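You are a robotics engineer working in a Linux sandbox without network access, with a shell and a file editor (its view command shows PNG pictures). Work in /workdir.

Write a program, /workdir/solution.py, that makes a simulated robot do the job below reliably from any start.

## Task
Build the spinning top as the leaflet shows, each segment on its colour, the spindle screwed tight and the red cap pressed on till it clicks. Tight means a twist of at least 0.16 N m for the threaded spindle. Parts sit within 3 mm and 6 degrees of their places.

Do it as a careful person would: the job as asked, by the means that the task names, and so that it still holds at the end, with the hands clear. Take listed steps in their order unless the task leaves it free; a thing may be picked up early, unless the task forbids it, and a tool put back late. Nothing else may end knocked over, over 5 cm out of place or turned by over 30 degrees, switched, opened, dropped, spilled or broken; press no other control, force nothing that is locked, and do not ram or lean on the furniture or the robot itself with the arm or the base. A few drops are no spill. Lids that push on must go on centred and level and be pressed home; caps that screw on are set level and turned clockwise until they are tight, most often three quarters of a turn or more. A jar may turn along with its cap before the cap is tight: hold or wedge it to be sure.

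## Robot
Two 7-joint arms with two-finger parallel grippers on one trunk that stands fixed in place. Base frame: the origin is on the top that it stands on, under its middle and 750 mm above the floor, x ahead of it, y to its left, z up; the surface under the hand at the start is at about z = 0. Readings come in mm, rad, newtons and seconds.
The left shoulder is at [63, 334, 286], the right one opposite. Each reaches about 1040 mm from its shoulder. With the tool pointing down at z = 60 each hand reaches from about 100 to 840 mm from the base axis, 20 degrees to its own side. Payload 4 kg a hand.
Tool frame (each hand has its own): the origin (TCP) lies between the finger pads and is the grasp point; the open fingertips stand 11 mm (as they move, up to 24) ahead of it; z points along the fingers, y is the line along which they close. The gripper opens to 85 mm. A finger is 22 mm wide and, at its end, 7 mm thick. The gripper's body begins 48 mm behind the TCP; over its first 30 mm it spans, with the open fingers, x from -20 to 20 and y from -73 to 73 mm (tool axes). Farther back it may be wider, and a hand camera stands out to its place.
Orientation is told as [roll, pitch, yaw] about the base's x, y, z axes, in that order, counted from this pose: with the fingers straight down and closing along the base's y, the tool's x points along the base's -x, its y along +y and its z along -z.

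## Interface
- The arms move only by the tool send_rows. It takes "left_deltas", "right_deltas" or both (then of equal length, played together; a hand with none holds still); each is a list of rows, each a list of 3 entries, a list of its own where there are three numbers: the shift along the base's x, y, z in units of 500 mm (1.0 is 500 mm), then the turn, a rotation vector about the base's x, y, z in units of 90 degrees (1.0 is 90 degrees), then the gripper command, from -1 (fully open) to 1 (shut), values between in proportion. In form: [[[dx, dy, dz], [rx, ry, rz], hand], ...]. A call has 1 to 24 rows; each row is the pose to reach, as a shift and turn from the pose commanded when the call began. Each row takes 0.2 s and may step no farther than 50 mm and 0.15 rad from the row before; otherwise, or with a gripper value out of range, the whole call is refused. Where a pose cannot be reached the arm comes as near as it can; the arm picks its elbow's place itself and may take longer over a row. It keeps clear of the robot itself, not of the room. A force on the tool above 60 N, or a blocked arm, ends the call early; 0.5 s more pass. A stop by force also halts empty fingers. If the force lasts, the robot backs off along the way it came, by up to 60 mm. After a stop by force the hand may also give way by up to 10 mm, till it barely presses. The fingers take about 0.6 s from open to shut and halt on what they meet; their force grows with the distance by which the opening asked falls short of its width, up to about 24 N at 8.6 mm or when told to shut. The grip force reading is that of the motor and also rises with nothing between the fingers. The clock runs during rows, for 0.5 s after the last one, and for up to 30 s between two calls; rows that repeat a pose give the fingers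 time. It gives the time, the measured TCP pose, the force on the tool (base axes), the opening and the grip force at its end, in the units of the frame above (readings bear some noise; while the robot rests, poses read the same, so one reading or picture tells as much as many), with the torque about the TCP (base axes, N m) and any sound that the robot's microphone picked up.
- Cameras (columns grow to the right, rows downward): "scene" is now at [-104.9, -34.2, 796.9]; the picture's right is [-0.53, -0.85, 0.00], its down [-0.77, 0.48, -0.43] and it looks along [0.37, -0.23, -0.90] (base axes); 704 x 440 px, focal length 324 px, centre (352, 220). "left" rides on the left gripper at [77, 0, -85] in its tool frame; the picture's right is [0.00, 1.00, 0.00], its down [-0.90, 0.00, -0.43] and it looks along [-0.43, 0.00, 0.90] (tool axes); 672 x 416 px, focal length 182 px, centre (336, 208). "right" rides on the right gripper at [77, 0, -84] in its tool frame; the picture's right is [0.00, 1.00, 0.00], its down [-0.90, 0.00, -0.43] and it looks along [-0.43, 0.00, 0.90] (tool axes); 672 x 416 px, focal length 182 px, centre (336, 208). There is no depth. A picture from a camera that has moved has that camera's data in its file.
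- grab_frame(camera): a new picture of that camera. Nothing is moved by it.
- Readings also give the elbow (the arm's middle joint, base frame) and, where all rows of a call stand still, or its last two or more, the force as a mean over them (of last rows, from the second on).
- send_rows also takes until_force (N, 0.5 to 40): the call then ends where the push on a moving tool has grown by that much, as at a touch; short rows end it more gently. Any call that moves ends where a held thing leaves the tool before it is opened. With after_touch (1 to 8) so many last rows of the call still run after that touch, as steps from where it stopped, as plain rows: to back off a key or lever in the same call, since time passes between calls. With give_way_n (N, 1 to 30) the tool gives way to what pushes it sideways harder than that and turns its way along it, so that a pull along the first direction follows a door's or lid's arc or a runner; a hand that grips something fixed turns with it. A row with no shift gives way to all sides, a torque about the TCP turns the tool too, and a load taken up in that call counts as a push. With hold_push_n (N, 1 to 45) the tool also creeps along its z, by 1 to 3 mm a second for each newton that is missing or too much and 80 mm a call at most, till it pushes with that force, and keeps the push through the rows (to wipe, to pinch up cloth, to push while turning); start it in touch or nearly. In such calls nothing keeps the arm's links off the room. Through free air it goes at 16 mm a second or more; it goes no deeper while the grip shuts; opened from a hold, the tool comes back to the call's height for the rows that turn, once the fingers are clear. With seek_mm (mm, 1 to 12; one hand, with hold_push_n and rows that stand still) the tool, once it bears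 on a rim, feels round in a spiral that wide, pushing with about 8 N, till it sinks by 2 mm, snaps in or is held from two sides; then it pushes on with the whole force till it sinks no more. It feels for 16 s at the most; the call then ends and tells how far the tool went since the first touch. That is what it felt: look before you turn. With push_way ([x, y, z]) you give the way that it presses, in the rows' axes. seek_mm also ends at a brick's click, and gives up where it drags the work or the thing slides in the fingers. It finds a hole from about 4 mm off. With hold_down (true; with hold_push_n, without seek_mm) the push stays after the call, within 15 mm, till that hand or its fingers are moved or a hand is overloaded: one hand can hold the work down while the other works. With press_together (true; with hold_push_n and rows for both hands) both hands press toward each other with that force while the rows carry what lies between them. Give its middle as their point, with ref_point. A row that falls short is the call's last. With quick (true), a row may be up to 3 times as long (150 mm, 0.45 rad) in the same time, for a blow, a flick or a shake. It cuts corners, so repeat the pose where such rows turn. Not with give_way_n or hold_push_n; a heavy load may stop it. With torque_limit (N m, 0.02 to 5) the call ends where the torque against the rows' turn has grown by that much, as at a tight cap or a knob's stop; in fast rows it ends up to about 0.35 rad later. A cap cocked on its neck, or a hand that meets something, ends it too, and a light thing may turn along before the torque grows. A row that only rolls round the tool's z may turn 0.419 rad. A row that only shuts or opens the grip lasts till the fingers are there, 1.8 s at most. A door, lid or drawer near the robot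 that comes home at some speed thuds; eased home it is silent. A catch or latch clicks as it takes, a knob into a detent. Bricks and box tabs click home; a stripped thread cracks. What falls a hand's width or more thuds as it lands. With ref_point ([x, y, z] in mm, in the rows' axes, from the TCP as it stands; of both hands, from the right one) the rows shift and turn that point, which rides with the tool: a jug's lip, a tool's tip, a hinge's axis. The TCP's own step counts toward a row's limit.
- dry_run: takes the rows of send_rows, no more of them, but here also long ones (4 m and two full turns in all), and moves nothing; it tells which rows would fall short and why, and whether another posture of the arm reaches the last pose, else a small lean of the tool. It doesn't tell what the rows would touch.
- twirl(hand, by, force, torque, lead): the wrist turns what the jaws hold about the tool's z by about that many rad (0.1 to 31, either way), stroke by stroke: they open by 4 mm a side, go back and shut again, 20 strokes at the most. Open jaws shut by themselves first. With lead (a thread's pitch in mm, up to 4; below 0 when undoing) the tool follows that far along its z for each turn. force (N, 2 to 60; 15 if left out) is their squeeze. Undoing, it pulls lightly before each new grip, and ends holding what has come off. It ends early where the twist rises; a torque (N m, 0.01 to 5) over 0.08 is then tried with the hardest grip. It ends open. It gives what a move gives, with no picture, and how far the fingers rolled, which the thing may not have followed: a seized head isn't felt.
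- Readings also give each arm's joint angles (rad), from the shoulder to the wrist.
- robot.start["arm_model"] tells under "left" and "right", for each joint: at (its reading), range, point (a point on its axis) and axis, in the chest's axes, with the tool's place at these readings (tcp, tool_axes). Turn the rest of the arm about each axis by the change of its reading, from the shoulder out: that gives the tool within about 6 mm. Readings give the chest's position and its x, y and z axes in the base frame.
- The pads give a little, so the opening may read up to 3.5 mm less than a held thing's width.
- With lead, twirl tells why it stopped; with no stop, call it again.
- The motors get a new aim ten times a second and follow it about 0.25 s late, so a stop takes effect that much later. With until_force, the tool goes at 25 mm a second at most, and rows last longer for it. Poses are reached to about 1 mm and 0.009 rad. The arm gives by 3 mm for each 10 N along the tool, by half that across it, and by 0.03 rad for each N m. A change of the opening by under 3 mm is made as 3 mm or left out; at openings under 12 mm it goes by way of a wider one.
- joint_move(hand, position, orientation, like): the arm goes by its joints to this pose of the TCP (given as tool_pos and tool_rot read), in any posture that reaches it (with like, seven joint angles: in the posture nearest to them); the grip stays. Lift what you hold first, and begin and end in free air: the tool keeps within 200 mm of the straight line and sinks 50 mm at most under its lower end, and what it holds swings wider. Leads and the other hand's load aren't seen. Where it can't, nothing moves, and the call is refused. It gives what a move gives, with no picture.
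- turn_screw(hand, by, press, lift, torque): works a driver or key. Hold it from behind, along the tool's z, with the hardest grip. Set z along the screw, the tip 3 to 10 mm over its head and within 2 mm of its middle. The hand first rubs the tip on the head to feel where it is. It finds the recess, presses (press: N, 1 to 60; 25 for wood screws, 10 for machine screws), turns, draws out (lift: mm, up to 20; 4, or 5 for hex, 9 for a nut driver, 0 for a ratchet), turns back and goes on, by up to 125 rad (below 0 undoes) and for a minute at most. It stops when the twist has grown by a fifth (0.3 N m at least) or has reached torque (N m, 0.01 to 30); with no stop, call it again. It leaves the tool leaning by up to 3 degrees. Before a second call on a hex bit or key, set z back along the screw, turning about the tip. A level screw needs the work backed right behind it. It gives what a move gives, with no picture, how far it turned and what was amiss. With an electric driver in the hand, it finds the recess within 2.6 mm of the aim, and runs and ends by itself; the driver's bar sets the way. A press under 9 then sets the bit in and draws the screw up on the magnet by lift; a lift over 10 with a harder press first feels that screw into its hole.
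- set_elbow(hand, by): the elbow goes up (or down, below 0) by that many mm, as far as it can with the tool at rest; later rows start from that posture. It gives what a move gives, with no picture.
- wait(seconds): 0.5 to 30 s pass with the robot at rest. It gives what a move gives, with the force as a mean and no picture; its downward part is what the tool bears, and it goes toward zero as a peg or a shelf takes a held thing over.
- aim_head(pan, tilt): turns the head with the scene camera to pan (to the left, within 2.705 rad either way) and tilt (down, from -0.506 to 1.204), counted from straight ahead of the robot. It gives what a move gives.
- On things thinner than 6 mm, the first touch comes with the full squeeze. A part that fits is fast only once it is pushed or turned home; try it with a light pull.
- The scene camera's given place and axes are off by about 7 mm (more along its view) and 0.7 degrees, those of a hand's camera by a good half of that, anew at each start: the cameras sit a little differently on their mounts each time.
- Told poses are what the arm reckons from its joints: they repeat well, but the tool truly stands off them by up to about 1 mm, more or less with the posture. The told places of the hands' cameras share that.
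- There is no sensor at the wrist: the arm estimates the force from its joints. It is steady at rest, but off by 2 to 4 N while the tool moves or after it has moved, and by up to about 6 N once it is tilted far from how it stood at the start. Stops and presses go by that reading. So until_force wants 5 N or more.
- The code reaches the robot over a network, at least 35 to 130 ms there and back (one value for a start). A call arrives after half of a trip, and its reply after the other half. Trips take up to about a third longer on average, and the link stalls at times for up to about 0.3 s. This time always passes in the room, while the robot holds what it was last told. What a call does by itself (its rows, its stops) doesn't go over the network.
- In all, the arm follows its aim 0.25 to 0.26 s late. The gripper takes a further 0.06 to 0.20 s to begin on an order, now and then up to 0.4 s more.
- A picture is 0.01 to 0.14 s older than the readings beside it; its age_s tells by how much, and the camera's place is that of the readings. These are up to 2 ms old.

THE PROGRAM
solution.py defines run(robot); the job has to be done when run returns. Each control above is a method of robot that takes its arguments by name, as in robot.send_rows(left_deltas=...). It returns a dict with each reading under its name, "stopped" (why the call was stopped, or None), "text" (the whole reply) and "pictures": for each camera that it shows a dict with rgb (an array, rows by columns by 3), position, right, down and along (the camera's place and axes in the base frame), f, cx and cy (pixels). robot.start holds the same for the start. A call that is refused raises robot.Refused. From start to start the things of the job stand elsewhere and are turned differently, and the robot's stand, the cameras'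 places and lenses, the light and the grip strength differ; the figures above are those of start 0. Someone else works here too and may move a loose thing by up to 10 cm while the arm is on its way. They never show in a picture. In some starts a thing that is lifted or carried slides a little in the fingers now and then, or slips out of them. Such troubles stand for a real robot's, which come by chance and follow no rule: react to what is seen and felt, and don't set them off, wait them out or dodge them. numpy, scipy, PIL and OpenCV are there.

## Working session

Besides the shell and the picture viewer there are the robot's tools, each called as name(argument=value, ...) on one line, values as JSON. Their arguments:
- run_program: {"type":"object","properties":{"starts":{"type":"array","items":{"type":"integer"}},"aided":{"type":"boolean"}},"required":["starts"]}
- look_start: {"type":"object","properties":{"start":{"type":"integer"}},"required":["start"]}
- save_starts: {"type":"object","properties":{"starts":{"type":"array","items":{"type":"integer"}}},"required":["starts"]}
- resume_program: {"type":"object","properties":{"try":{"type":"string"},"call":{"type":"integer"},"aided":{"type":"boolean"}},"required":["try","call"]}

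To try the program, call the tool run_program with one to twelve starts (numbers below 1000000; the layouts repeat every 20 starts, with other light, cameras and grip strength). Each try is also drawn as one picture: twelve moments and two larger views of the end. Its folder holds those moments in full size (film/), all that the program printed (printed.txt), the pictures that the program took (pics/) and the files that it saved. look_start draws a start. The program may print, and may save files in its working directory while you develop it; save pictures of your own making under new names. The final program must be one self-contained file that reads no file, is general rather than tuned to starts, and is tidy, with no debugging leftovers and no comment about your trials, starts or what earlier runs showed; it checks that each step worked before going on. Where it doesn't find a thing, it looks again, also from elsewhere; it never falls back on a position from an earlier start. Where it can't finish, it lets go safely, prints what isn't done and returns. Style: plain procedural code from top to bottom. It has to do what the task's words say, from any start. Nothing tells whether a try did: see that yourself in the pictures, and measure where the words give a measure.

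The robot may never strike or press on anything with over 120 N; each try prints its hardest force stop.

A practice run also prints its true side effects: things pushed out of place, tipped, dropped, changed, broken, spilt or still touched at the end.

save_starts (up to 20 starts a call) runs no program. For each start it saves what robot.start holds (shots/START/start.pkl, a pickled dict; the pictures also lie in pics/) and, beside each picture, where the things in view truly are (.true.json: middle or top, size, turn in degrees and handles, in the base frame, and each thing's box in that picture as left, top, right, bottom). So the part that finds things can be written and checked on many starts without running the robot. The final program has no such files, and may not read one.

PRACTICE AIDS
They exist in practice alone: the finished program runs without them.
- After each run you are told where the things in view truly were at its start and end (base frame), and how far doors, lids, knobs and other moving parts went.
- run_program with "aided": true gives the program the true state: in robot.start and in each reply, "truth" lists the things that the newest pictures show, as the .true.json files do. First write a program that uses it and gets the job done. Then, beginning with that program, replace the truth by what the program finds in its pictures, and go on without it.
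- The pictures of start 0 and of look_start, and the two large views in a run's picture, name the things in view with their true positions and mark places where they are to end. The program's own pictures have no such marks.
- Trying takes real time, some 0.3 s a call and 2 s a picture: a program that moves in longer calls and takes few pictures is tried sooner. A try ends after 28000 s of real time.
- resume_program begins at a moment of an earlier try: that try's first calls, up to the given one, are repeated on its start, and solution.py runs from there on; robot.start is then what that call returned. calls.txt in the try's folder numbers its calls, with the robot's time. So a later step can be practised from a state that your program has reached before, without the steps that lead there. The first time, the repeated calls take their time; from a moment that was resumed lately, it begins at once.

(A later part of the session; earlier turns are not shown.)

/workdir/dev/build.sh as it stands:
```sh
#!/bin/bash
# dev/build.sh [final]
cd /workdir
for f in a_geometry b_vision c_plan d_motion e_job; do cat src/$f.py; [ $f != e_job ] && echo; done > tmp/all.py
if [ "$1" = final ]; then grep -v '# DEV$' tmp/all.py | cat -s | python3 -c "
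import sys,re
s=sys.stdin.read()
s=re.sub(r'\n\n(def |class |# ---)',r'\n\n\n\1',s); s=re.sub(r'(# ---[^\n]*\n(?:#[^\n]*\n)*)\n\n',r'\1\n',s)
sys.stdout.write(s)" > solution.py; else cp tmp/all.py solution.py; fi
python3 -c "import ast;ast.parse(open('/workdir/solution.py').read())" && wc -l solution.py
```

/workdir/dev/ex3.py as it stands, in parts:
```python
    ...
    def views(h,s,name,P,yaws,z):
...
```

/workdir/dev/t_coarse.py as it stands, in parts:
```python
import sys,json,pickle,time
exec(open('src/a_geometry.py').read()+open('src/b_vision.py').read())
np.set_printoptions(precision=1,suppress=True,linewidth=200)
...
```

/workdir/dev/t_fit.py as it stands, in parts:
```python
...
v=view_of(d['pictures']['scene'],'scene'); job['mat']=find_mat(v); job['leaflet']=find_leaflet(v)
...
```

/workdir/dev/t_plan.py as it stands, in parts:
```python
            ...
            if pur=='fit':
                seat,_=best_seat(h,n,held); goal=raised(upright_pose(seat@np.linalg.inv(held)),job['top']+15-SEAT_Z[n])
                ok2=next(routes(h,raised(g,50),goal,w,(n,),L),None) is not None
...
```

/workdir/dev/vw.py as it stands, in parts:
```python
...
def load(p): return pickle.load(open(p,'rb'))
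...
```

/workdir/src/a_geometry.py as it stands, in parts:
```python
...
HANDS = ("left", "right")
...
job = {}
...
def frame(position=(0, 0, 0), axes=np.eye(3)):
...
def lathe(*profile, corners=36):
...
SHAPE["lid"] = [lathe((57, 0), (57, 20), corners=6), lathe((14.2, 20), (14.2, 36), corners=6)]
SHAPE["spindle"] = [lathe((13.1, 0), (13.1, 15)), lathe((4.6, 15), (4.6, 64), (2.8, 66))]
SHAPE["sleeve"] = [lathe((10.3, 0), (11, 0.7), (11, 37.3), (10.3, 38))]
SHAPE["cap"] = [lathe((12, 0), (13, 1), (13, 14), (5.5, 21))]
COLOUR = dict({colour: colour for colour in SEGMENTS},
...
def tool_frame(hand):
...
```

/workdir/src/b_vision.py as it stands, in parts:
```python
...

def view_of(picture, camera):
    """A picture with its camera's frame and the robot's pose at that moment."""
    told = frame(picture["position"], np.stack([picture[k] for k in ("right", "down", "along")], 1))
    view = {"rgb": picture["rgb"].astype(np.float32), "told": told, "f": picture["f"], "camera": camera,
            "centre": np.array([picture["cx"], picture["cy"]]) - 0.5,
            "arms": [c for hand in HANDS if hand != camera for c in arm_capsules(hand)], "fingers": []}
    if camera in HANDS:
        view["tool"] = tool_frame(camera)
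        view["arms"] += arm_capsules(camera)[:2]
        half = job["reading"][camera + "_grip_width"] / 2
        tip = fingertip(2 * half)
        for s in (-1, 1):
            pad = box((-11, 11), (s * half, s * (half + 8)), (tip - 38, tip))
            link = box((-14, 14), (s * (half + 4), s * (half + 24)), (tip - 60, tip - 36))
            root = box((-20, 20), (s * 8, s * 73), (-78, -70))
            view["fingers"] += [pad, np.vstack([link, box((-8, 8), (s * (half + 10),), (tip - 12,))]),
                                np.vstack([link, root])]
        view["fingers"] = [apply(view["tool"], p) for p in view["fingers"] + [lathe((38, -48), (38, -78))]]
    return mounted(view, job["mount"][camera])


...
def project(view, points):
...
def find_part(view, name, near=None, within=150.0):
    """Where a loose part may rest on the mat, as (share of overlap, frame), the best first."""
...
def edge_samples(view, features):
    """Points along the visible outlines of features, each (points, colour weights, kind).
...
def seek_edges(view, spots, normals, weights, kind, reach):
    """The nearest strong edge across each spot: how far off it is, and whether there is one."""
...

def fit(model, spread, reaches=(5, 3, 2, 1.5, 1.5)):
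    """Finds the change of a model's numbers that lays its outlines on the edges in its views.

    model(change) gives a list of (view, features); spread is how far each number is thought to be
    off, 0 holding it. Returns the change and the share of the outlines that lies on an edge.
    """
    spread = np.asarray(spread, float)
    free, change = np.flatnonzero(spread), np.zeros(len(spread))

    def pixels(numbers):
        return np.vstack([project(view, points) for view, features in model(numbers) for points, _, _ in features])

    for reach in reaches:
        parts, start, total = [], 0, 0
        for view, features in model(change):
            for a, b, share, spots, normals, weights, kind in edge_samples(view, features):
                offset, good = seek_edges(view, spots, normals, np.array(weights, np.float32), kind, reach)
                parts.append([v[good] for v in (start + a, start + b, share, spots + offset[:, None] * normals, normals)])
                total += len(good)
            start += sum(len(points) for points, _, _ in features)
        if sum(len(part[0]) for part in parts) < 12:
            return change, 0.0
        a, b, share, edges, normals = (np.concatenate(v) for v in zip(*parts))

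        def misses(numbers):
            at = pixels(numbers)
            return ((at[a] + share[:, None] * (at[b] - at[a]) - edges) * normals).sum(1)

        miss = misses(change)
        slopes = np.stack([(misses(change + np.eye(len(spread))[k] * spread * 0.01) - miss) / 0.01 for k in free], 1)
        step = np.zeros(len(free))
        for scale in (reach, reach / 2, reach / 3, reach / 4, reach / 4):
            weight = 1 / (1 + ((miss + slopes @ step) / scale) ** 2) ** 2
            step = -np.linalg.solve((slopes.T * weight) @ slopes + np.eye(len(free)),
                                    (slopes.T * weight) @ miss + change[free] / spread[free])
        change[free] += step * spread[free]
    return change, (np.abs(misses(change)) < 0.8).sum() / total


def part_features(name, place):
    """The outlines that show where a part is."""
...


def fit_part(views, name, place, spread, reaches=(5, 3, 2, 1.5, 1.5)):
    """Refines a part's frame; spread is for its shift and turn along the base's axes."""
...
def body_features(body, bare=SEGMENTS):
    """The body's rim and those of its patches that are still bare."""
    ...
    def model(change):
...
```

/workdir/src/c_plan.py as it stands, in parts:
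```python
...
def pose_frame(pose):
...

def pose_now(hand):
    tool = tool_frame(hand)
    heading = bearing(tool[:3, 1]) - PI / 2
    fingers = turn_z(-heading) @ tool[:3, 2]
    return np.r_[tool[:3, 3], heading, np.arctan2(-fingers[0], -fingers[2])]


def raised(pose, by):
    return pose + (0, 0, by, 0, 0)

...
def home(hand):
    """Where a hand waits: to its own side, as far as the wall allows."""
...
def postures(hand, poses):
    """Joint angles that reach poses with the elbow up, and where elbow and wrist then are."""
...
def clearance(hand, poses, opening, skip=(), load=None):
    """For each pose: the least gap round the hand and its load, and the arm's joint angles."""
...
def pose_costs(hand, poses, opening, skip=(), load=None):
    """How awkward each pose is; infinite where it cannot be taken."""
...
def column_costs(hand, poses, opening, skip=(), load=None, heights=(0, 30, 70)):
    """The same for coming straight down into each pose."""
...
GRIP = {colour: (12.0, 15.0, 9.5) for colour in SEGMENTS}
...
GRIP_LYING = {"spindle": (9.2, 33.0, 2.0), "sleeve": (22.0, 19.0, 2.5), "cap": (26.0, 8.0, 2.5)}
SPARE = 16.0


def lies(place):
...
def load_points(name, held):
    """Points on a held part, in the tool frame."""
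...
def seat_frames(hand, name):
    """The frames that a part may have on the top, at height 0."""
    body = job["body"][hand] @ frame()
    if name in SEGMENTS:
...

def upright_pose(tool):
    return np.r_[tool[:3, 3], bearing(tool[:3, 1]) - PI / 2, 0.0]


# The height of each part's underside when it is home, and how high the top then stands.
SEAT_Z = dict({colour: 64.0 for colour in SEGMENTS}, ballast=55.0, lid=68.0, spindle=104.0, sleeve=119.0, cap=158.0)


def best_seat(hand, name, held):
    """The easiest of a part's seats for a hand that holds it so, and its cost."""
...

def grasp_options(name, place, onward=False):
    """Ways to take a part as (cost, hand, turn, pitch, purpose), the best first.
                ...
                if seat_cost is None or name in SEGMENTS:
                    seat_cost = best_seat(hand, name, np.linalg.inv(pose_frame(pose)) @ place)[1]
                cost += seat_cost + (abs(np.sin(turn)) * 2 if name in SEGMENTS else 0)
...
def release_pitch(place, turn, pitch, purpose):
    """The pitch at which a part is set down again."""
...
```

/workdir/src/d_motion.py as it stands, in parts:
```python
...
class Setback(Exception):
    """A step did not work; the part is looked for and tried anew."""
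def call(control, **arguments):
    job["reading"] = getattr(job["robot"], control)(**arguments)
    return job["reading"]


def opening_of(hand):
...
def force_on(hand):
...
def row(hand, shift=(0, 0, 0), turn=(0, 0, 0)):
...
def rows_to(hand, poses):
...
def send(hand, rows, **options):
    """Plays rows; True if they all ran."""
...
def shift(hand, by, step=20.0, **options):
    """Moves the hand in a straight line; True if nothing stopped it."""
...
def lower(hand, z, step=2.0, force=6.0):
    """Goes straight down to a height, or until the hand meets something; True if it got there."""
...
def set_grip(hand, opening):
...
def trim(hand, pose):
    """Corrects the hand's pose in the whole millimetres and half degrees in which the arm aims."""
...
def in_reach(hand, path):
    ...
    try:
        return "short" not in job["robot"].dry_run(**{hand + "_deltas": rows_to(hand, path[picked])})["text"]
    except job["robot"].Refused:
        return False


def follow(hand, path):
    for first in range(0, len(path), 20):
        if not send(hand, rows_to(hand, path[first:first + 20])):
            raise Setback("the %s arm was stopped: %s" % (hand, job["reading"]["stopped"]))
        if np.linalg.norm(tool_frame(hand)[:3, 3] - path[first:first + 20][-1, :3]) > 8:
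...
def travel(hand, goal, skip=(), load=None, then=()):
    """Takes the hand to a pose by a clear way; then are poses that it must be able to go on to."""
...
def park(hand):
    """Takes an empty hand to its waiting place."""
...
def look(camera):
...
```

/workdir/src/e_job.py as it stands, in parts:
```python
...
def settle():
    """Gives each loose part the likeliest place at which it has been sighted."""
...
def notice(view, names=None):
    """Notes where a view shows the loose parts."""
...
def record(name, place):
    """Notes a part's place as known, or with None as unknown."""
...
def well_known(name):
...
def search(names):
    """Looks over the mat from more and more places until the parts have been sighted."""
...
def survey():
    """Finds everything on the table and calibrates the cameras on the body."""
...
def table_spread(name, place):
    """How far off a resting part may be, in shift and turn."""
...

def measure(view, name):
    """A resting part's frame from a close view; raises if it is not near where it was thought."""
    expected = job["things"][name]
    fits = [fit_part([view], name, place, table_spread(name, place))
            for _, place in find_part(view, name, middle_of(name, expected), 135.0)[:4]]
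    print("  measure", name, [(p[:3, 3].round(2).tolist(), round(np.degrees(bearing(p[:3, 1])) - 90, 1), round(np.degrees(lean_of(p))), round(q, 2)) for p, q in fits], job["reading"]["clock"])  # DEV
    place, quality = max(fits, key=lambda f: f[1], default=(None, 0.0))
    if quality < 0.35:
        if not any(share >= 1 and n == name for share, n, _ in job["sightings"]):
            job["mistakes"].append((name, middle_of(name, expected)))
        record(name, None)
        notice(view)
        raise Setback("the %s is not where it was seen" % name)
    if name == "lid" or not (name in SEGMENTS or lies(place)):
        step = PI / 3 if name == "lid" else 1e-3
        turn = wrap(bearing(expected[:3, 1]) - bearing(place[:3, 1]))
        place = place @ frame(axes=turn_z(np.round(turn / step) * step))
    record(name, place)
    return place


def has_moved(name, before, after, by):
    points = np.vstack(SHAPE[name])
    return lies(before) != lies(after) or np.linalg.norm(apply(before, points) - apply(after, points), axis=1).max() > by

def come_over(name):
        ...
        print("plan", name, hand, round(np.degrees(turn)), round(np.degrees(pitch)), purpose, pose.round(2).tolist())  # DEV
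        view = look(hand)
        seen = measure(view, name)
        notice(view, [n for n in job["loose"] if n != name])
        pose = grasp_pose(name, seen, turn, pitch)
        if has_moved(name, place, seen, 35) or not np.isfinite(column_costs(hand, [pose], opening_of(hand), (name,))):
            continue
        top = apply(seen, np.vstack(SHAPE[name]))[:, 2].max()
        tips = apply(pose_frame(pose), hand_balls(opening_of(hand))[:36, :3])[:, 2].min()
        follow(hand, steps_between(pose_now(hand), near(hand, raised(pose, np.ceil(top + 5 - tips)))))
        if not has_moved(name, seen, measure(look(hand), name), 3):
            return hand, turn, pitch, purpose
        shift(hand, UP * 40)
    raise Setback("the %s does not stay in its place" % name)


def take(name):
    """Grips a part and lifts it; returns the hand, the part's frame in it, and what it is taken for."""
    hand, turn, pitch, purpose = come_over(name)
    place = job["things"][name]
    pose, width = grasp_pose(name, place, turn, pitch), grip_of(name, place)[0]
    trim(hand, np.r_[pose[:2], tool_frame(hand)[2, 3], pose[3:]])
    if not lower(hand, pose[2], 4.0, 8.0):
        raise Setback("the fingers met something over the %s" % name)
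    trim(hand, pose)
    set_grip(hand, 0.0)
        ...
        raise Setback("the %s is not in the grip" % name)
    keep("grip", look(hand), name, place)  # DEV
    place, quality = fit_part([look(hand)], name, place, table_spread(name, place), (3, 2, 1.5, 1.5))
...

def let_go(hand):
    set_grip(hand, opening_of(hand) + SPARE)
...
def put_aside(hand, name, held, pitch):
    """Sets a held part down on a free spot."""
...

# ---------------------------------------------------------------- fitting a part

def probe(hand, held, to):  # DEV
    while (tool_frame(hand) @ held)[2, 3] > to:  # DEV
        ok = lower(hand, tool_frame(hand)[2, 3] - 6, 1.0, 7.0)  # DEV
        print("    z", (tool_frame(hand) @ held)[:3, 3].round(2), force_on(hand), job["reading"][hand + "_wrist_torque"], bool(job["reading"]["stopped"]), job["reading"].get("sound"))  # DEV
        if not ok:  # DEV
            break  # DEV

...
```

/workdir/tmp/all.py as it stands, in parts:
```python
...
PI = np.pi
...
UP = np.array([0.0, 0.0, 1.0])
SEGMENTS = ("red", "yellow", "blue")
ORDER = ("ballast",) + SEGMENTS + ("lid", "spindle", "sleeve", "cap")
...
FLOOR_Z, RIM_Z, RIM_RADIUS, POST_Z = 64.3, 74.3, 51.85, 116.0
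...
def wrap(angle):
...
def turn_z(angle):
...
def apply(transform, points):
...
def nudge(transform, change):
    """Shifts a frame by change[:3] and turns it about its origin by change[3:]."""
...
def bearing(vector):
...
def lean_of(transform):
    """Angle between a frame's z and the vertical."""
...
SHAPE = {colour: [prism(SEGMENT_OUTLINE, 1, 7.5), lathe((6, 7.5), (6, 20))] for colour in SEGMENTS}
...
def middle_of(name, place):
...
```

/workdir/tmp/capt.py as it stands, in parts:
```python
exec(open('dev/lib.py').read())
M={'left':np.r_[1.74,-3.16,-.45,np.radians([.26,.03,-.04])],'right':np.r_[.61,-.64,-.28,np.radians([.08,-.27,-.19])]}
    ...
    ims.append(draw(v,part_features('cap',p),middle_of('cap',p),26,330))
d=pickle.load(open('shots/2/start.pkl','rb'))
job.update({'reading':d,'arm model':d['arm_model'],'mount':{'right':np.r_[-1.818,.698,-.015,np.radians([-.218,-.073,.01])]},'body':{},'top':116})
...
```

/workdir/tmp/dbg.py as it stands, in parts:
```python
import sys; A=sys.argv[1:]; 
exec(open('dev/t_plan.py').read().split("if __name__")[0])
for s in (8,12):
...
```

View /workdir/tmp/a.png

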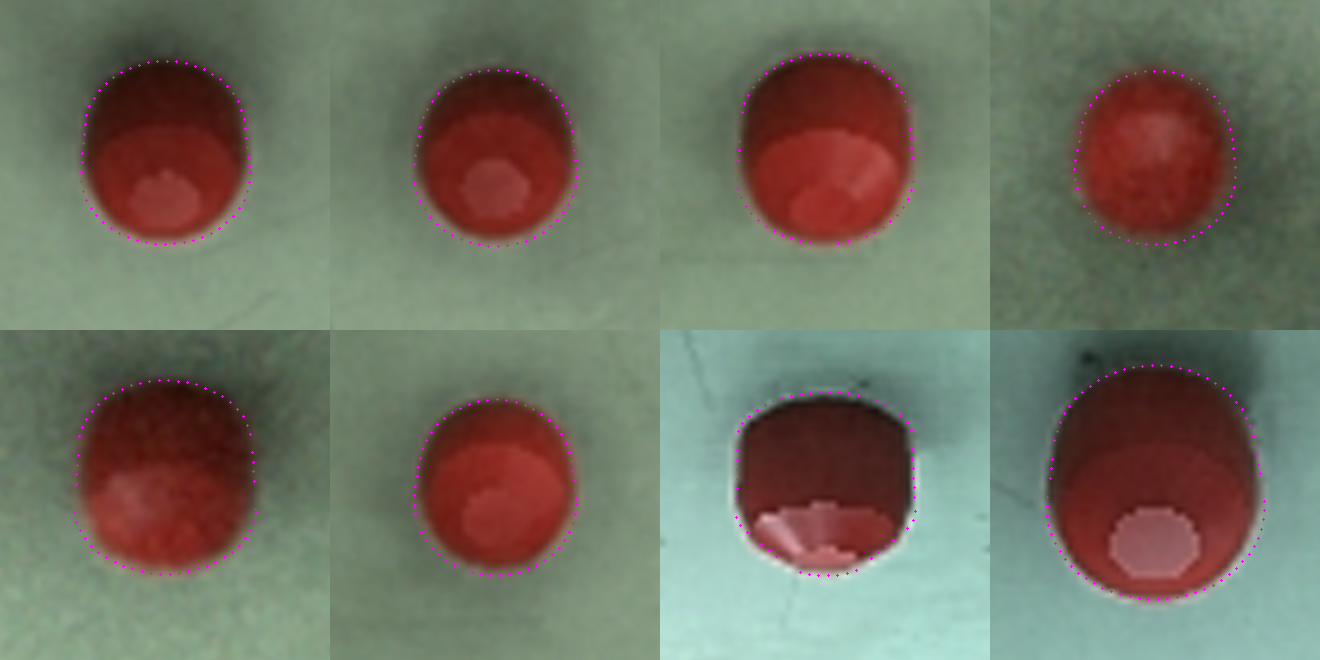

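```bash
cd /workdir; python3 - <<'E'
s=open('src/a_geometry.py').read()
s=s.replace('SHAPE["cap"] = [lathe((12, 0), (13, 1), (13, 14), (5.5, 21))]','SHAPE["cap"] = [lathe((12, 0), (12.8, 1), (12.8, 13.7), (5.3, 20.8))]')
s=s.replace('[lathe((13.1, 0), (13.1, 15)), lathe((4.6, 15), (4.6, 64), (2.8, 66))]','[lathe((13.1, 0), (13.1, 15.5)), lathe((4.6, 15.5), (4.6, 64), (2.8, 66))]')
open('src/a_geometry.py','w').write(s)
s=open('src/b_vision.py').read()
s=s.replace('''def view_of(picture, camera):
    """A picture with its camera's frame and the robot's pose at that moment."""
    told = frame(picture["position"], np.stack([picture[k] for k in ("right", "down", "along")], 1))
''','''def told_frame(picture):
    return frame(picture["position"], np.stack([picture[k] for k in ("right", "down", "along")], 1))


def view_of(picture, camera):
    """A picture with its camera's frame and the robot's pose at that moment."""
    told = told_frame(picture)
''')
s=s.replace('view["tool"] = tool_frame(camera)','view["tool"] = told @ job["tool in camera"][camera]')
a=s.index('def fit(model'); b=s.index('def part_features')
s=s[:a]+'''def fit(model, spread, reaches=(5, 3, 2, 1.5, 1.5)):
    """Finds the change of a model's numbers that lays its outlines on the edges in its views.

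    model(change) gives a list of (view, features); spread is how far each number is thought to be
    off, 0 holding it. Each outline may also swell or shrink a little, as blur makes it.
    Returns the change and the share of the outlines that lies on an edge.
    """
    spread = np.asarray(spread, float)
    free, change = np.flatnonzero(spread), np.zeros(len(spread))

    def pixels(numbers):
        return np.vstack([project(view, points) for view, features in model(numbers) for points, _, _ in features])

    for reach in reaches:
        parts, start, total = [], 0, 0
        for view, features in model(change):
            for a, b, share, spots, normals, weights, kind in edge_samples(view, features):
                offset, good = seek_edges(view, spots, normals, np.array(weights, np.float32), kind, reach)
                edges, outline = spots + offset[:, None] * normals, np.full(len(good), len(parts))
                parts.append([v[good] for v in (start + a, start + b, share, edges, normals, outline)])
                total += len(good)
            start += sum(len(points) for points, _, _ in features)
        if sum(len(part[0]) for part in parts) < 12:
            return change, 0.0
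        a, b, share, edges, normals, outline = (np.concatenate(v) for v in zip(*parts))

        def misses(numbers):
            at = pixels(numbers)
            return ((at[a] + share[:, None] * (at[b] - at[a]) - edges) * normals).sum(1)

        miss = misses(change)
        slopes = [(misses(change + np.eye(len(spread))[k] * spread * 0.01) - miss) / 0.01 for k in free]
        slopes = np.stack(slopes + [0.25 * (outline == k) for k in range(len(parts))], 1)
        step, so_far = np.zeros(slopes.shape[1]), np.r_[change[free] / spread[free], np.zeros(len(parts))]
        for scale in (reach, reach / 2, reach / 3, reach / 4, reach / 4):
            weight = 1 / (1 + ((miss + slopes @ step) / scale) ** 2) ** 2
            step = -np.linalg.solve((slopes.T * weight) @ slopes + np.eye(len(step)), (slopes.T * weight) @ miss + so_far)
        change[free] += step[:len(free)] * spread[free]
    return change, (np.abs(miss + slopes @ step) < 0.7).sum() / total


'''+s[b:]
open('src/b_vision.py','w').write(s)
s=open('dev/lib.py').read()
s+='''
def offline(s):
    d=pickle.load(open(f'/workdir/shots/{s}/start.pkl','rb')); job.clear()
    job.update({'reading':d,'arm model':d['arm_model'],'mount':{c:np.zeros(6) for c in('scene','left','right')},'body':{},'top':116})
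    job['tool in camera']={h:np.linalg.inv(told_frame(d['pictures'][h]))@tool_frame(h) for h in HANDS}
    return d
'''
open('dev/lib.py','w').write(s)
for f in('dev/t_fit.py','tmp/capt.py'):
    s=open(f).read(); s=s.replace("d=pickle.load(open('shots/2/start.pkl','rb'))","d=offline(2)"); open(f,'w').write(s)
E
python3 tmp/capt.py; python3 dev/t_fit.py | grep -v '^left\|^right'; python3 dev/t_fit.py | grep '2, 3, 4'; python3 - <<'E'
exec(open('/workdir/dev/lib.py').read())
np.set_printoptions(precision=4)
for s in (0,1,2,3):
    offline(s); print([ (job['tool in camera'][h][:3,3], Rotation.from_matrix(job['tool in camera'][h][:3,:3]).as_rotvec()) for h in HANDS])
E
```

```text
[ 332.45 -314.1     0.  ] 0.847457627118644
[ 332.51 -313.69    0.  ] 0.9464285714285714
[ 332.35 -312.31    0.  ] 0.8421052631578947
[ 332.26 -311.82    0.  ] 0.7678571428571429
[ 332.57 -312.75    0.  ] 0.875
[ 332.58 -313.2     0.  ] 0.8571428571428571
[ 364.72 -343.06    0.  ] 0.75
[ 364.55 -342.86    0.  ] 0.8
cap 0.9 [ 364.84 -343.03   -0.  ] [ 364.79 -343.12    0.  ] 90.0 0.76 0.1
cap 0.89 [ 364.71 -342.59   -0.  ] [ 364.98 -342.02    0.  ] 95.7 0.72 0.1
cap 0.92 [ 364.45 -342.91   -0.  ] [ 364.39 -342.84    0.  ] 87.1 0.81 0.1
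cap 0.89 [ 365.15 -342.99   -0.  ] [ 365.4  -342.84    0.  ] 95.7 0.96 0.1
  all [ 364.79 -342.92    0.  ] 95.7 0.64
  allz [ 364.99 -342.63    0.88] 95.7 0.62
lid 0.82 [ 336.79 -145.26    0.  ] [ 336.72 -144.87    0.  ] 97.0 0.96 0.1
lid 0.95 [ 337.93 -144.88    0.  ] [ 336.76 -145.12    0.  ] 96.4 0.97 0.1
lid 0.5 [ 336.17 -145.57    0.  ] [ 336.73 -144.85    0.  ] 94.8 0.79 0.1
lid 0.88 [ 335.44 -144.86    0.  ] [ 336.57 -144.89    0.  ] 96.3 0.92 0.1
  all [ 336.68 -144.97    0.  ] 96.1 0.91
  allz [ 336.64 -145.02   -0.27] 96.3 0.91
spindle 0.86 [  74.16 -104.44   15.64] [  73.29 -105.37   15.64] 91.3 0.8 0.1
spindle 0.85 [  74.33 -104.6    15.64] [  73.4  -105.61   15.64] 91.3 0.87 0.1
spindle 0.89 [  74.   -104.44   15.64] [  73.7  -105.56   15.64] 91.2 0.78 0.1
spindle 0.9 [  73.7  -105.1    15.64] [  73.55 -106.1    15.64] 91.4 0.83 0.1
  all [  73.36 -105.54   15.64] 91.2 0.75
  allz [  73.49 -105.39   15.98] 91.2 0.77
red 0.93 [419.61 282.75  -0.  ] [419.44 282.61   0.  ] 138.6 0.99 0.0
red 0.97 [419.59 281.72  -0.  ] [419.58 281.7    0.  ] 138.5 1.0 0.1
red 0.92 [418.45 282.33  -0.  ] [418.68 282.15   0.  ] 138.3 0.96 0.1
red 0.95 [420.08 281.8   -0.  ] [420.09 281.73   0.  ] 138.5 1.0 0.1
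  all [419.61 281.83   0.  ] 138.4 0.81
  allz [419.47 281.85   1.09] 138.4 0.9
ballast 0.95 [385.21 184.78  -0.  ] [386.64 184.53   0.  ] 95.7 0.92 0.1
ballast 0.98 [386.56 184.19  -0.  ] [386.84 184.37   0.  ] 84.3 0.99 0.1
ballast 0.9 [386.89 185.61  -0.  ] [387.37 184.7    0.  ] 92.9 0.84 0.1
ballast 0.99 [386.59 184.18  -0.  ] [386.9  184.41   0.  ] 87.1 0.93 0.1
  all [386.86 184.44   0.  ] 87.1 0.9
  allz [386.91 184.37   0.49] 87.1 0.92
sleeve 0.88 [284.14 114.82  -0.  ] [284.49 114.22   0.  ] 87.1 0.79 0.1
sleeve 0.95 [284.31 113.96  -0.  ] [284.51 113.94   0.  ] 95.7 0.91 0.1
  all [284.51 114.1    0.  ] 95.7 0.88
  allz [284.5  114.01   0.27] 95.7 0.88
left [2, 3, 4, 5, 7, 8] [295.73   9.52] [ 2.01 -2.29  0.94] [ 0.05 -0.24  0.27] [293.39   9.79   0.38] -90.12 0.94 0.2
left [2, 3, 4] [295.73   9.52] [ 0.89 -2.73  1.45] [-0.03  0.11 -0.07] [293.5    9.73   0.03] -89.67 0.95 0.1
right [2, 3, 4, 5, 7, 8] [289.49  14.2 ] [-1.67  0.77 -0.05] [-0.21 -0.11 -0.03] [292.19  11.09  -0.31] -90.07 0.94 0.2
right [2, 3, 4] [289.49  14.2 ] [-1.62  0.37 -0.3 ] [-0.35 -0.13 -0.11] [292.16  11.14  -0.01] -89.98 0.93 0.1
[(array([  0.2449,  33.0899, 110.3258]), array([ 0.3479,  0.3509, -1.5433])), (array([  1.295 ,  32.5367, 108.863 ]), array([ 0.3495,  0.3497, -1.5426]))]
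[(array([ -0.3779,  32.3681, 110.1287]), array([ 0.3499,  0.3476, -1.5429])), (array([  0.3429,  33.9252, 109.5067]), array([ 0.3508,  0.3478, -1.5412]))]
[(array([  0.2718,  31.9991, 109.8827]), array([ 0.3488,  0.3483, -1.5444])), (array([ -1.1611,  33.5021, 109.6473]), array([ 0.3488,  0.349 , -1.5419]))]
[(array([ -0.3641,  32.6426, 109.7925]), array([ 0.35  ,  0.348 , -1.5437])), (array([  0.6245,  33.2545, 109.3688]), array([ 0.3493,  0.3487, -1.5426]))]
```

```bash
cd /workdir; python3 - <<'E'
s=open('src/c_plan.py').read()
s=s.replace('''def pose_now(hand):
    tool = tool_frame(hand)
    heading''','''def pose_of(tool):
    heading''')
s=s.replace('''def raised(pose, by):''','''def pose_now(hand):
    return pose_of(tool_frame(hand))


def raised(pose, by):''')
s=s.replace('''def upright_pose(tool):
    return np.r_[tool[:3, 3], bearing(tool[:3, 1]) - PI / 2, 0.0]


# The height of each part's underside when it is home, and how high the top then stands.''','''# The height of each part's underside when it is home.''')
s=s.replace("sleeve=119.0","sleeve=120.0")
a=s.index('def best_seat'); b=s.index('def grasp_options')
s=s[:a]+'''def easy_seats(hand, name, held):
    """A part's seats that a hand holding it so can come down on, as (cost, frame), the easiest first."""
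    seats = [frame(UP * SEAT_Z[name]) @ seat for seat in seat_frames(hand, name)]
    poses = np.array([pose_of(seat @ np.linalg.inv(held)) for seat in seats])
    rise = job["top"] + HOVER - SEAT_Z[name]
    costs = column_costs(hand, poses, GRIP[name][0] + SPARE, ("body", name), heights=(0, rise))
    costs = costs + 0.05 * abs(postures(hand, poses)[0][:, 6])
    if name == "spindle":
        swings = [pose_costs(hand, poses + (0, 0, 0, swing, 0), 45, ("body", name)) for swing in (-2, -1, 1, 2)]
        costs = costs + np.minimum(swings, 6).sum(0)
    return [(costs[i], seats[i]) for i in np.argsort(costs) if np.isfinite(costs[i])]


'''+s[b:]
s=s.replace("seat_cost = best_seat(hand, name, np.linalg.inv(pose_frame(pose)) @ place)[1]","""seats = easy_seats(hand, name, np.linalg.inv(pose_frame(pose)) @ place)
                    seat_cost = seats[0][0] if seats else np.inf""")
s=s.replace("SPARE = 16.0\n","SPARE = 16.0\nHOVER = 14.0\n")
s=s.replace("body = job[\"body\"][hand] @ frame()","body = job[\"body\"][hand]")
open('src/c_plan.py','w').write(s)
s=open('dev/t_plan.py').read()
s=s.replace("seat,_=best_seat(h,n,held); goal=raised(upright_pose(","seat=easy_seats(h,n,held)[0][1]; goal=raised(pose_of(")
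open('dev/t_plan.py','w').write(s)

s=open('src/d_motion.py').read()
s=s.replace('''        return "short" not in job["robot"].dry_run(**{hand + "_deltas": rows_to(hand, path[picked])})["text"]
    except job["robot"].Refused:
''','''        verdict = job["robot"].dry_run(**{hand + "_deltas": rows_to(hand, path[picked])})["text"]
        if "short" in verdict: print("  dry", verdict[:400], path[0], path[-1], job["reading"][hand + "_joint angles"])  # DEV
        return "short" not in verdict
    except job["robot"].Refused:
        import traceback; print("  dry refused", traceback.format_exc()[-300:])  # DEV
''')
s=s.replace('''def follow(hand, path):
''','''def follow(hand, path):
    path = np.vstack([path, path[-1]])
''')
s=s.replace('''            follow(hand, path)
            return True
''','''            follow(hand, path)
            return True
    print("  no travel", hand, pose_now(hand), goal, clearance(hand, [pose_now(hand), goal], opening_of(hand), skip, load))  # DEV
''')
open('src/d_motion.py','w').write(s)

s=open('src/e_job.py').read()
a=s.index('def measure'); b=s.index('def has_moved')
s=s[:a]+'''def measure(view, name):
    """A resting part's frame from a close view; raises if it is not near where it was thought."""
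    expected = job["things"][name]
    fits = [fit_part([view], name, place, table_spread(name, place))
            for _, place in find_part(view, name, middle_of(name, expected), 135.0)[:4]]
    print("  measure", name, [(p[:3, 3].round(2).tolist(), int(round(np.degrees(bearing(p[:3, 1])) - 90)), int(round(np.degrees(lean_of(p)))), float(round(q, 2))) for p, q in fits], job["reading"]["clock"])  # DEV
    keep("measure", view, name, fits[0][0] if fits else expected)  # DEV
    habit = 0.0 if name in job["fallen"] else 0.25
    place, quality = max(fits, key=lambda f: f[1] + habit * (lies(f[0]) == lies(expected)), default=(None, 0.0))
    if quality < 0.35:
        if not any(share >= 1 and n == name for share, n, _ in job["sightings"]):
            job["mistakes"].append((name, middle_of(name, expected)))
        record(name, None)
        notice(view)
        raise Setback("the %s is not where it was seen" % name)
    if name == "lid" or not (name in SEGMENTS or lies(place)):
        step = PI / 3 if name == "lid" else 1e-3
        turn = wrap(bearing(expected[:3, 1]) - bearing(place[:3, 1]))
        place = place @ frame(axes=turn_z(np.round(turn / step) * step))
    record(name, place)
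    return place


'''+s[b:]
a=s.index('    keep("grip"'); b=s.index('def let_go')
s=s[:a]+'''    view = look(hand)
    place, quality = fit_part([view], name, place, table_spread(name, place), (3, 2, 1.5, 1.5))
    keep("grip", view, name, place)  # DEV
    held = np.linalg.inv(view["tool"]) @ place
    print("  held", held[:3, 3].round(2), np.degrees(Rotation.from_matrix(held[:3, :3]).as_euler("xyz")).round(1), round(quality, 2))  # DEV
    job["holding"] = (hand, name, held)
    shift(hand, UP * 30)
    return hand, held, release_pitch(place, turn, pitch, purpose), purpose


def check_hold(hand, name, held):
    """The frame of the part in the hand as the camera shows it now."""
    view = look(hand)
    tool = view["tool"]
    keep("hold", view, name, tool @ held)  # DEV
    for spread in ((0, 0.3, 3, 0, 0, 0.02), (3, 0.5, 3, 0, 0.1, 0.1)):  # DEV
        change, quality = fit(lambda c: [(view, part_features(name, tool @ nudge(held, c)))], spread)  # DEV
        print("  hold", opening_of(hand), change[:3].round(2), np.degrees(change[3:]).round(1), round(quality, 2), job["reading"]["clock"])  # DEV
    if opening_of(hand) < 4:
        raise Setback("the %s slipped out" % name)
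    return held


'''+s[b:]
a=s.index('def probe')
s=s[:a]+'''def underside(hand, held):
    return (tool_frame(hand) @ held)[2, 3]


def bring_over(hand, name, held):
    """Carries a held part to just over its seat, and returns that seat."""
    rise = job["top"] + HOVER - SEAT_Z[name]
    for _, seat in easy_seats(hand, name, held)[:8]:
        pose = pose_of(seat @ np.linalg.inv(held))
        if travel(hand, raised(pose, rise), (name,), load_points(name, held), then=[pose]):
            return seat
    raise Setback("no way to the top was found for the %s" % name)


def slide_down(hand, name, held, z):
    """Lowers a held part until its underside is at z; where it stops early, it feels for the way in."""
    for feel in (False, False, True, False):
        if feel:
            send(hand, [row(hand)] * 2, hold_push_n=8.0, seek_mm=3.0)
            print("  seek", job["reading"]["text"].split("clock")[0], job["reading"]["stopped"], [(k, v) for k, v in job["reading"].items() if "left" not in k and "right" not in k and k not in ("text", "pictures") and "chest" not in k])  # DEV
        else:
            lower(hand, tool_frame(hand)[2, 3] - underside(hand, held) + z - 2, 3.0, 7.0)
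        print("  down", (tool_frame(hand) @ held)[:3, 3], force_on(hand), bool(job["reading"]["stopped"]), job["reading"]["clock"])  # DEV
        if underside(hand, held) < z + 1.3:
            return
    raise Setback("the %s does not go down into its seat" % name)


def screw_tight(hand):
    """Turns the spindle clockwise until the twist has risen."""
    for _ in range(3):
        r = call("twirl", hand=hand, by=25.0, force=20.0, torque=TWIST, lead=THREAD_PITCH)
        print("  twirl", r["stopped"], [(k, v) for k, v in r.items() if "left" not in k and "right" not in k and k not in ("text", "pictures") and "chest" not in k], pose_now(hand), force_on(hand), r[hand + "_wrist_torque"], opening_of(hand), r[hand + "_joint angles"])  # DEV
        if r["stopped"]:
            print(r["text"])  # DEV
            return


def press_home(hand, held):
    """Presses the cap down until it clicks."""
    for push in (15.0, 25.0, 35.0):
        send(hand, [row(hand)] * 10, hold_push_n=push)
        r = job["reading"]  # DEV
        print("  press", push, (tool_frame(hand) @ held)[:3, 3], force_on(hand), [(k, v) for k, v in r.items() if "left" not in k and "right" not in k and k not in ("text", "pictures") and "chest" not in k])  # DEV


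def fit_on(hand, name, held):
    """Carries a held part to the top and puts it in its seat."""
    seat = bring_over(hand, name, held)
    held = check_hold(hand, name, held)
    pose = pose_of(seat @ np.linalg.inv(held))
    if name in ("ballast",) + SEGMENTS:  # DEV
        view = look(hand)  # DEV
        view["fingers"] = view["fingers"] + [apply(view["tool"] @ held, p) for p in SHAPE[name]]  # DEV
        c, q = fit(lambda c: [(view, body_features(nudge(job["body"][hand], c), job["loose"]))], (1.5, 1.5, 0, 0, 0, 0.005), (3, 2, 1.5, 1.5))  # DEV
        print("  body shift", c[:2], np.degrees(c[5]).round(2), round(q, 2), job["reading"][hand + "_joint angles"])  # DEV
    if name in SEGMENTS:
        lower(hand, pose[2] + 20, 5.0, 8.0)
    trim(hand, raised(pose, max(4, round(min(tool_frame(hand)[2, 3] - pose[2], job["top"] + 8 - SEAT_Z[name])))))
    print("  over", (tool_frame(hand) @ held - seat)[:3, 3], job["reading"]["clock"])  # DEV
    slide_down(hand, name, held, LANDING_Z.get(name, SEAT_Z[name]))
    if name == "spindle":
        screw_tight(hand)
    if name == "cap":
        press_home(hand, held)
    let_go(hand)
    shift(hand, UP * (job["top"] + 30 - tool_frame(hand)[2, 3] + 24).clip(45, 200))
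    job["loose"].remove(name)
    job["top"] = max(job["top"], SEAT_Z[name] + np.vstack(SHAPE[name])[:, 2].max())
    settle()
    view = look(hand)  # DEV
    keep("after", view, name, seat)  # DEV
    p, q = fit_part([view], name, seat, (0.3, 0.3, 4, 0, 0, 0.02 * (name in SEGMENTS + ("lid",))))  # DEV
    print("  after", (p - seat)[:3, 3], round(q, 2))  # DEV
    shift(hand, UP * max(0, job["top"] + 45 - tool_frame(hand)[2, 3]))


def mount_part(name):
    """Finds a part, takes it, by way of the table if need be, and fits it."""
    job["sightings"] = [(min(share, 0.55), n, place) for share, n, place in job["sightings"]]
    notice(look("scene"))
    if not well_known(name):
        search([name])
    if name not in job["things"]:
        job["mistakes"] = []
        raise Setback("the %s is not to be seen" % name)
    for _ in range(4):
        hand, held, pitch, purpose = take(name)
        if purpose == "fit":
            fit_on(hand, name, held)
            park(hand)
            return
        put_aside(hand, name, held, pitch)
    raise Setback("the %s could not be taken the right way" % name)


def withdraw():
    """After a setback: sets down what is held, and takes the hands away."""
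    if job["holding"]:
        hand, name, held = job["holding"]
        if opening_of(hand) < 4:
            job["fallen"].add(name)
            record(name, None)
        else:
            shift(hand, UP * max(20.0, job["top"] + HOVER - underside(hand, held)))
            put_aside(hand, name, held, pose_now(hand)[4])
        job["holding"] = None
    for hand in list(job["away"]):
        if job["grip"][hand] > 0.99:
            set_grip(hand, opening_of(hand) + SPARE)
        shift(hand, UP * max(0.0, 130 - tool_frame(hand)[2, 3]))
        park(hand)


def begin(robot):
    job.clear()
    job.update({"robot": robot, "reading": robot.start, "arm model": robot.start["arm_model"],
                "mount": {camera: np.zeros(6) for camera in HANDS + ("scene",)}, "body": {}, "top": POST_Z,
                "hands": [], "away": set(HANDS), "grip": dict.fromkeys(HANDS, -1.0), "holding": None,
                "loose": list(ORDER), "things": {}, "sightings": [], "mistakes": [], "fallen": set()})
    job["tool in camera"] = {hand: np.linalg.inv(told_frame(robot.start["pictures"][hand])) @ tool_frame(hand)
                             for hand in HANDS}


def keep(tag, view, name, place):  # DEV
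    import pickle  # DEV
    job["kept"] = job.get("kept", 0) + 1  # DEV
    pickle.dump(({k: (v.astype(np.uint8) if k == "rgb" else v) for k, v in view.items() if k not in ("colours", "hidden", "screen")}, name, place, {k: v for k, v in job.items() if k in ("body", "mat", "leaflet", "top")}), open("k%02d_%s_%s.pkl" % (job["kept"], name, tag), "wb"))  # DEV


def run(robot):
    begin(robot)
    np.set_printoptions(precision=2, suppress=True, linewidth=200)  # DEV
    survey()
    for name in ORDER:
        for _ in range(5):
            try:
                mount_part(name)
                break
            except Setback as setback:
                print("SETBACK", setback, job["reading"]["clock"])
                withdraw()
        else:
            break
    print("left to do:", job["loose"])
'''
s=s.replace('''# ---------------------------------------------------------------- fitting a part
''','''# ---------------------------------------------------------------- fitting a part

# Where the spindle meets its thread and the cap its catch.
LANDING_Z = {"spindle": 111.3, "cap": 163.0}
THREAD_PITCH = 1.25
TWIST = 0.25

''')
open('src/e_job.py','w').write(s)
s=open('src/d_motion.py').read()
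s=s.replace('''    job["reading"] = getattr(job["robot"], control)(**arguments)
''','''    job["reading"] = getattr(job["robot"], control)(**arguments)
    if any("sound" in k for k in job["reading"]): print("  SOUND", [(k, v) for k, v in job["reading"].items() if "sound" in k], job["reading"]["clock"])  # DEV
''')
open('src/d_motion.py','w').write(s)
E
dev/build.sh
```

```text
1467 solution.py
```

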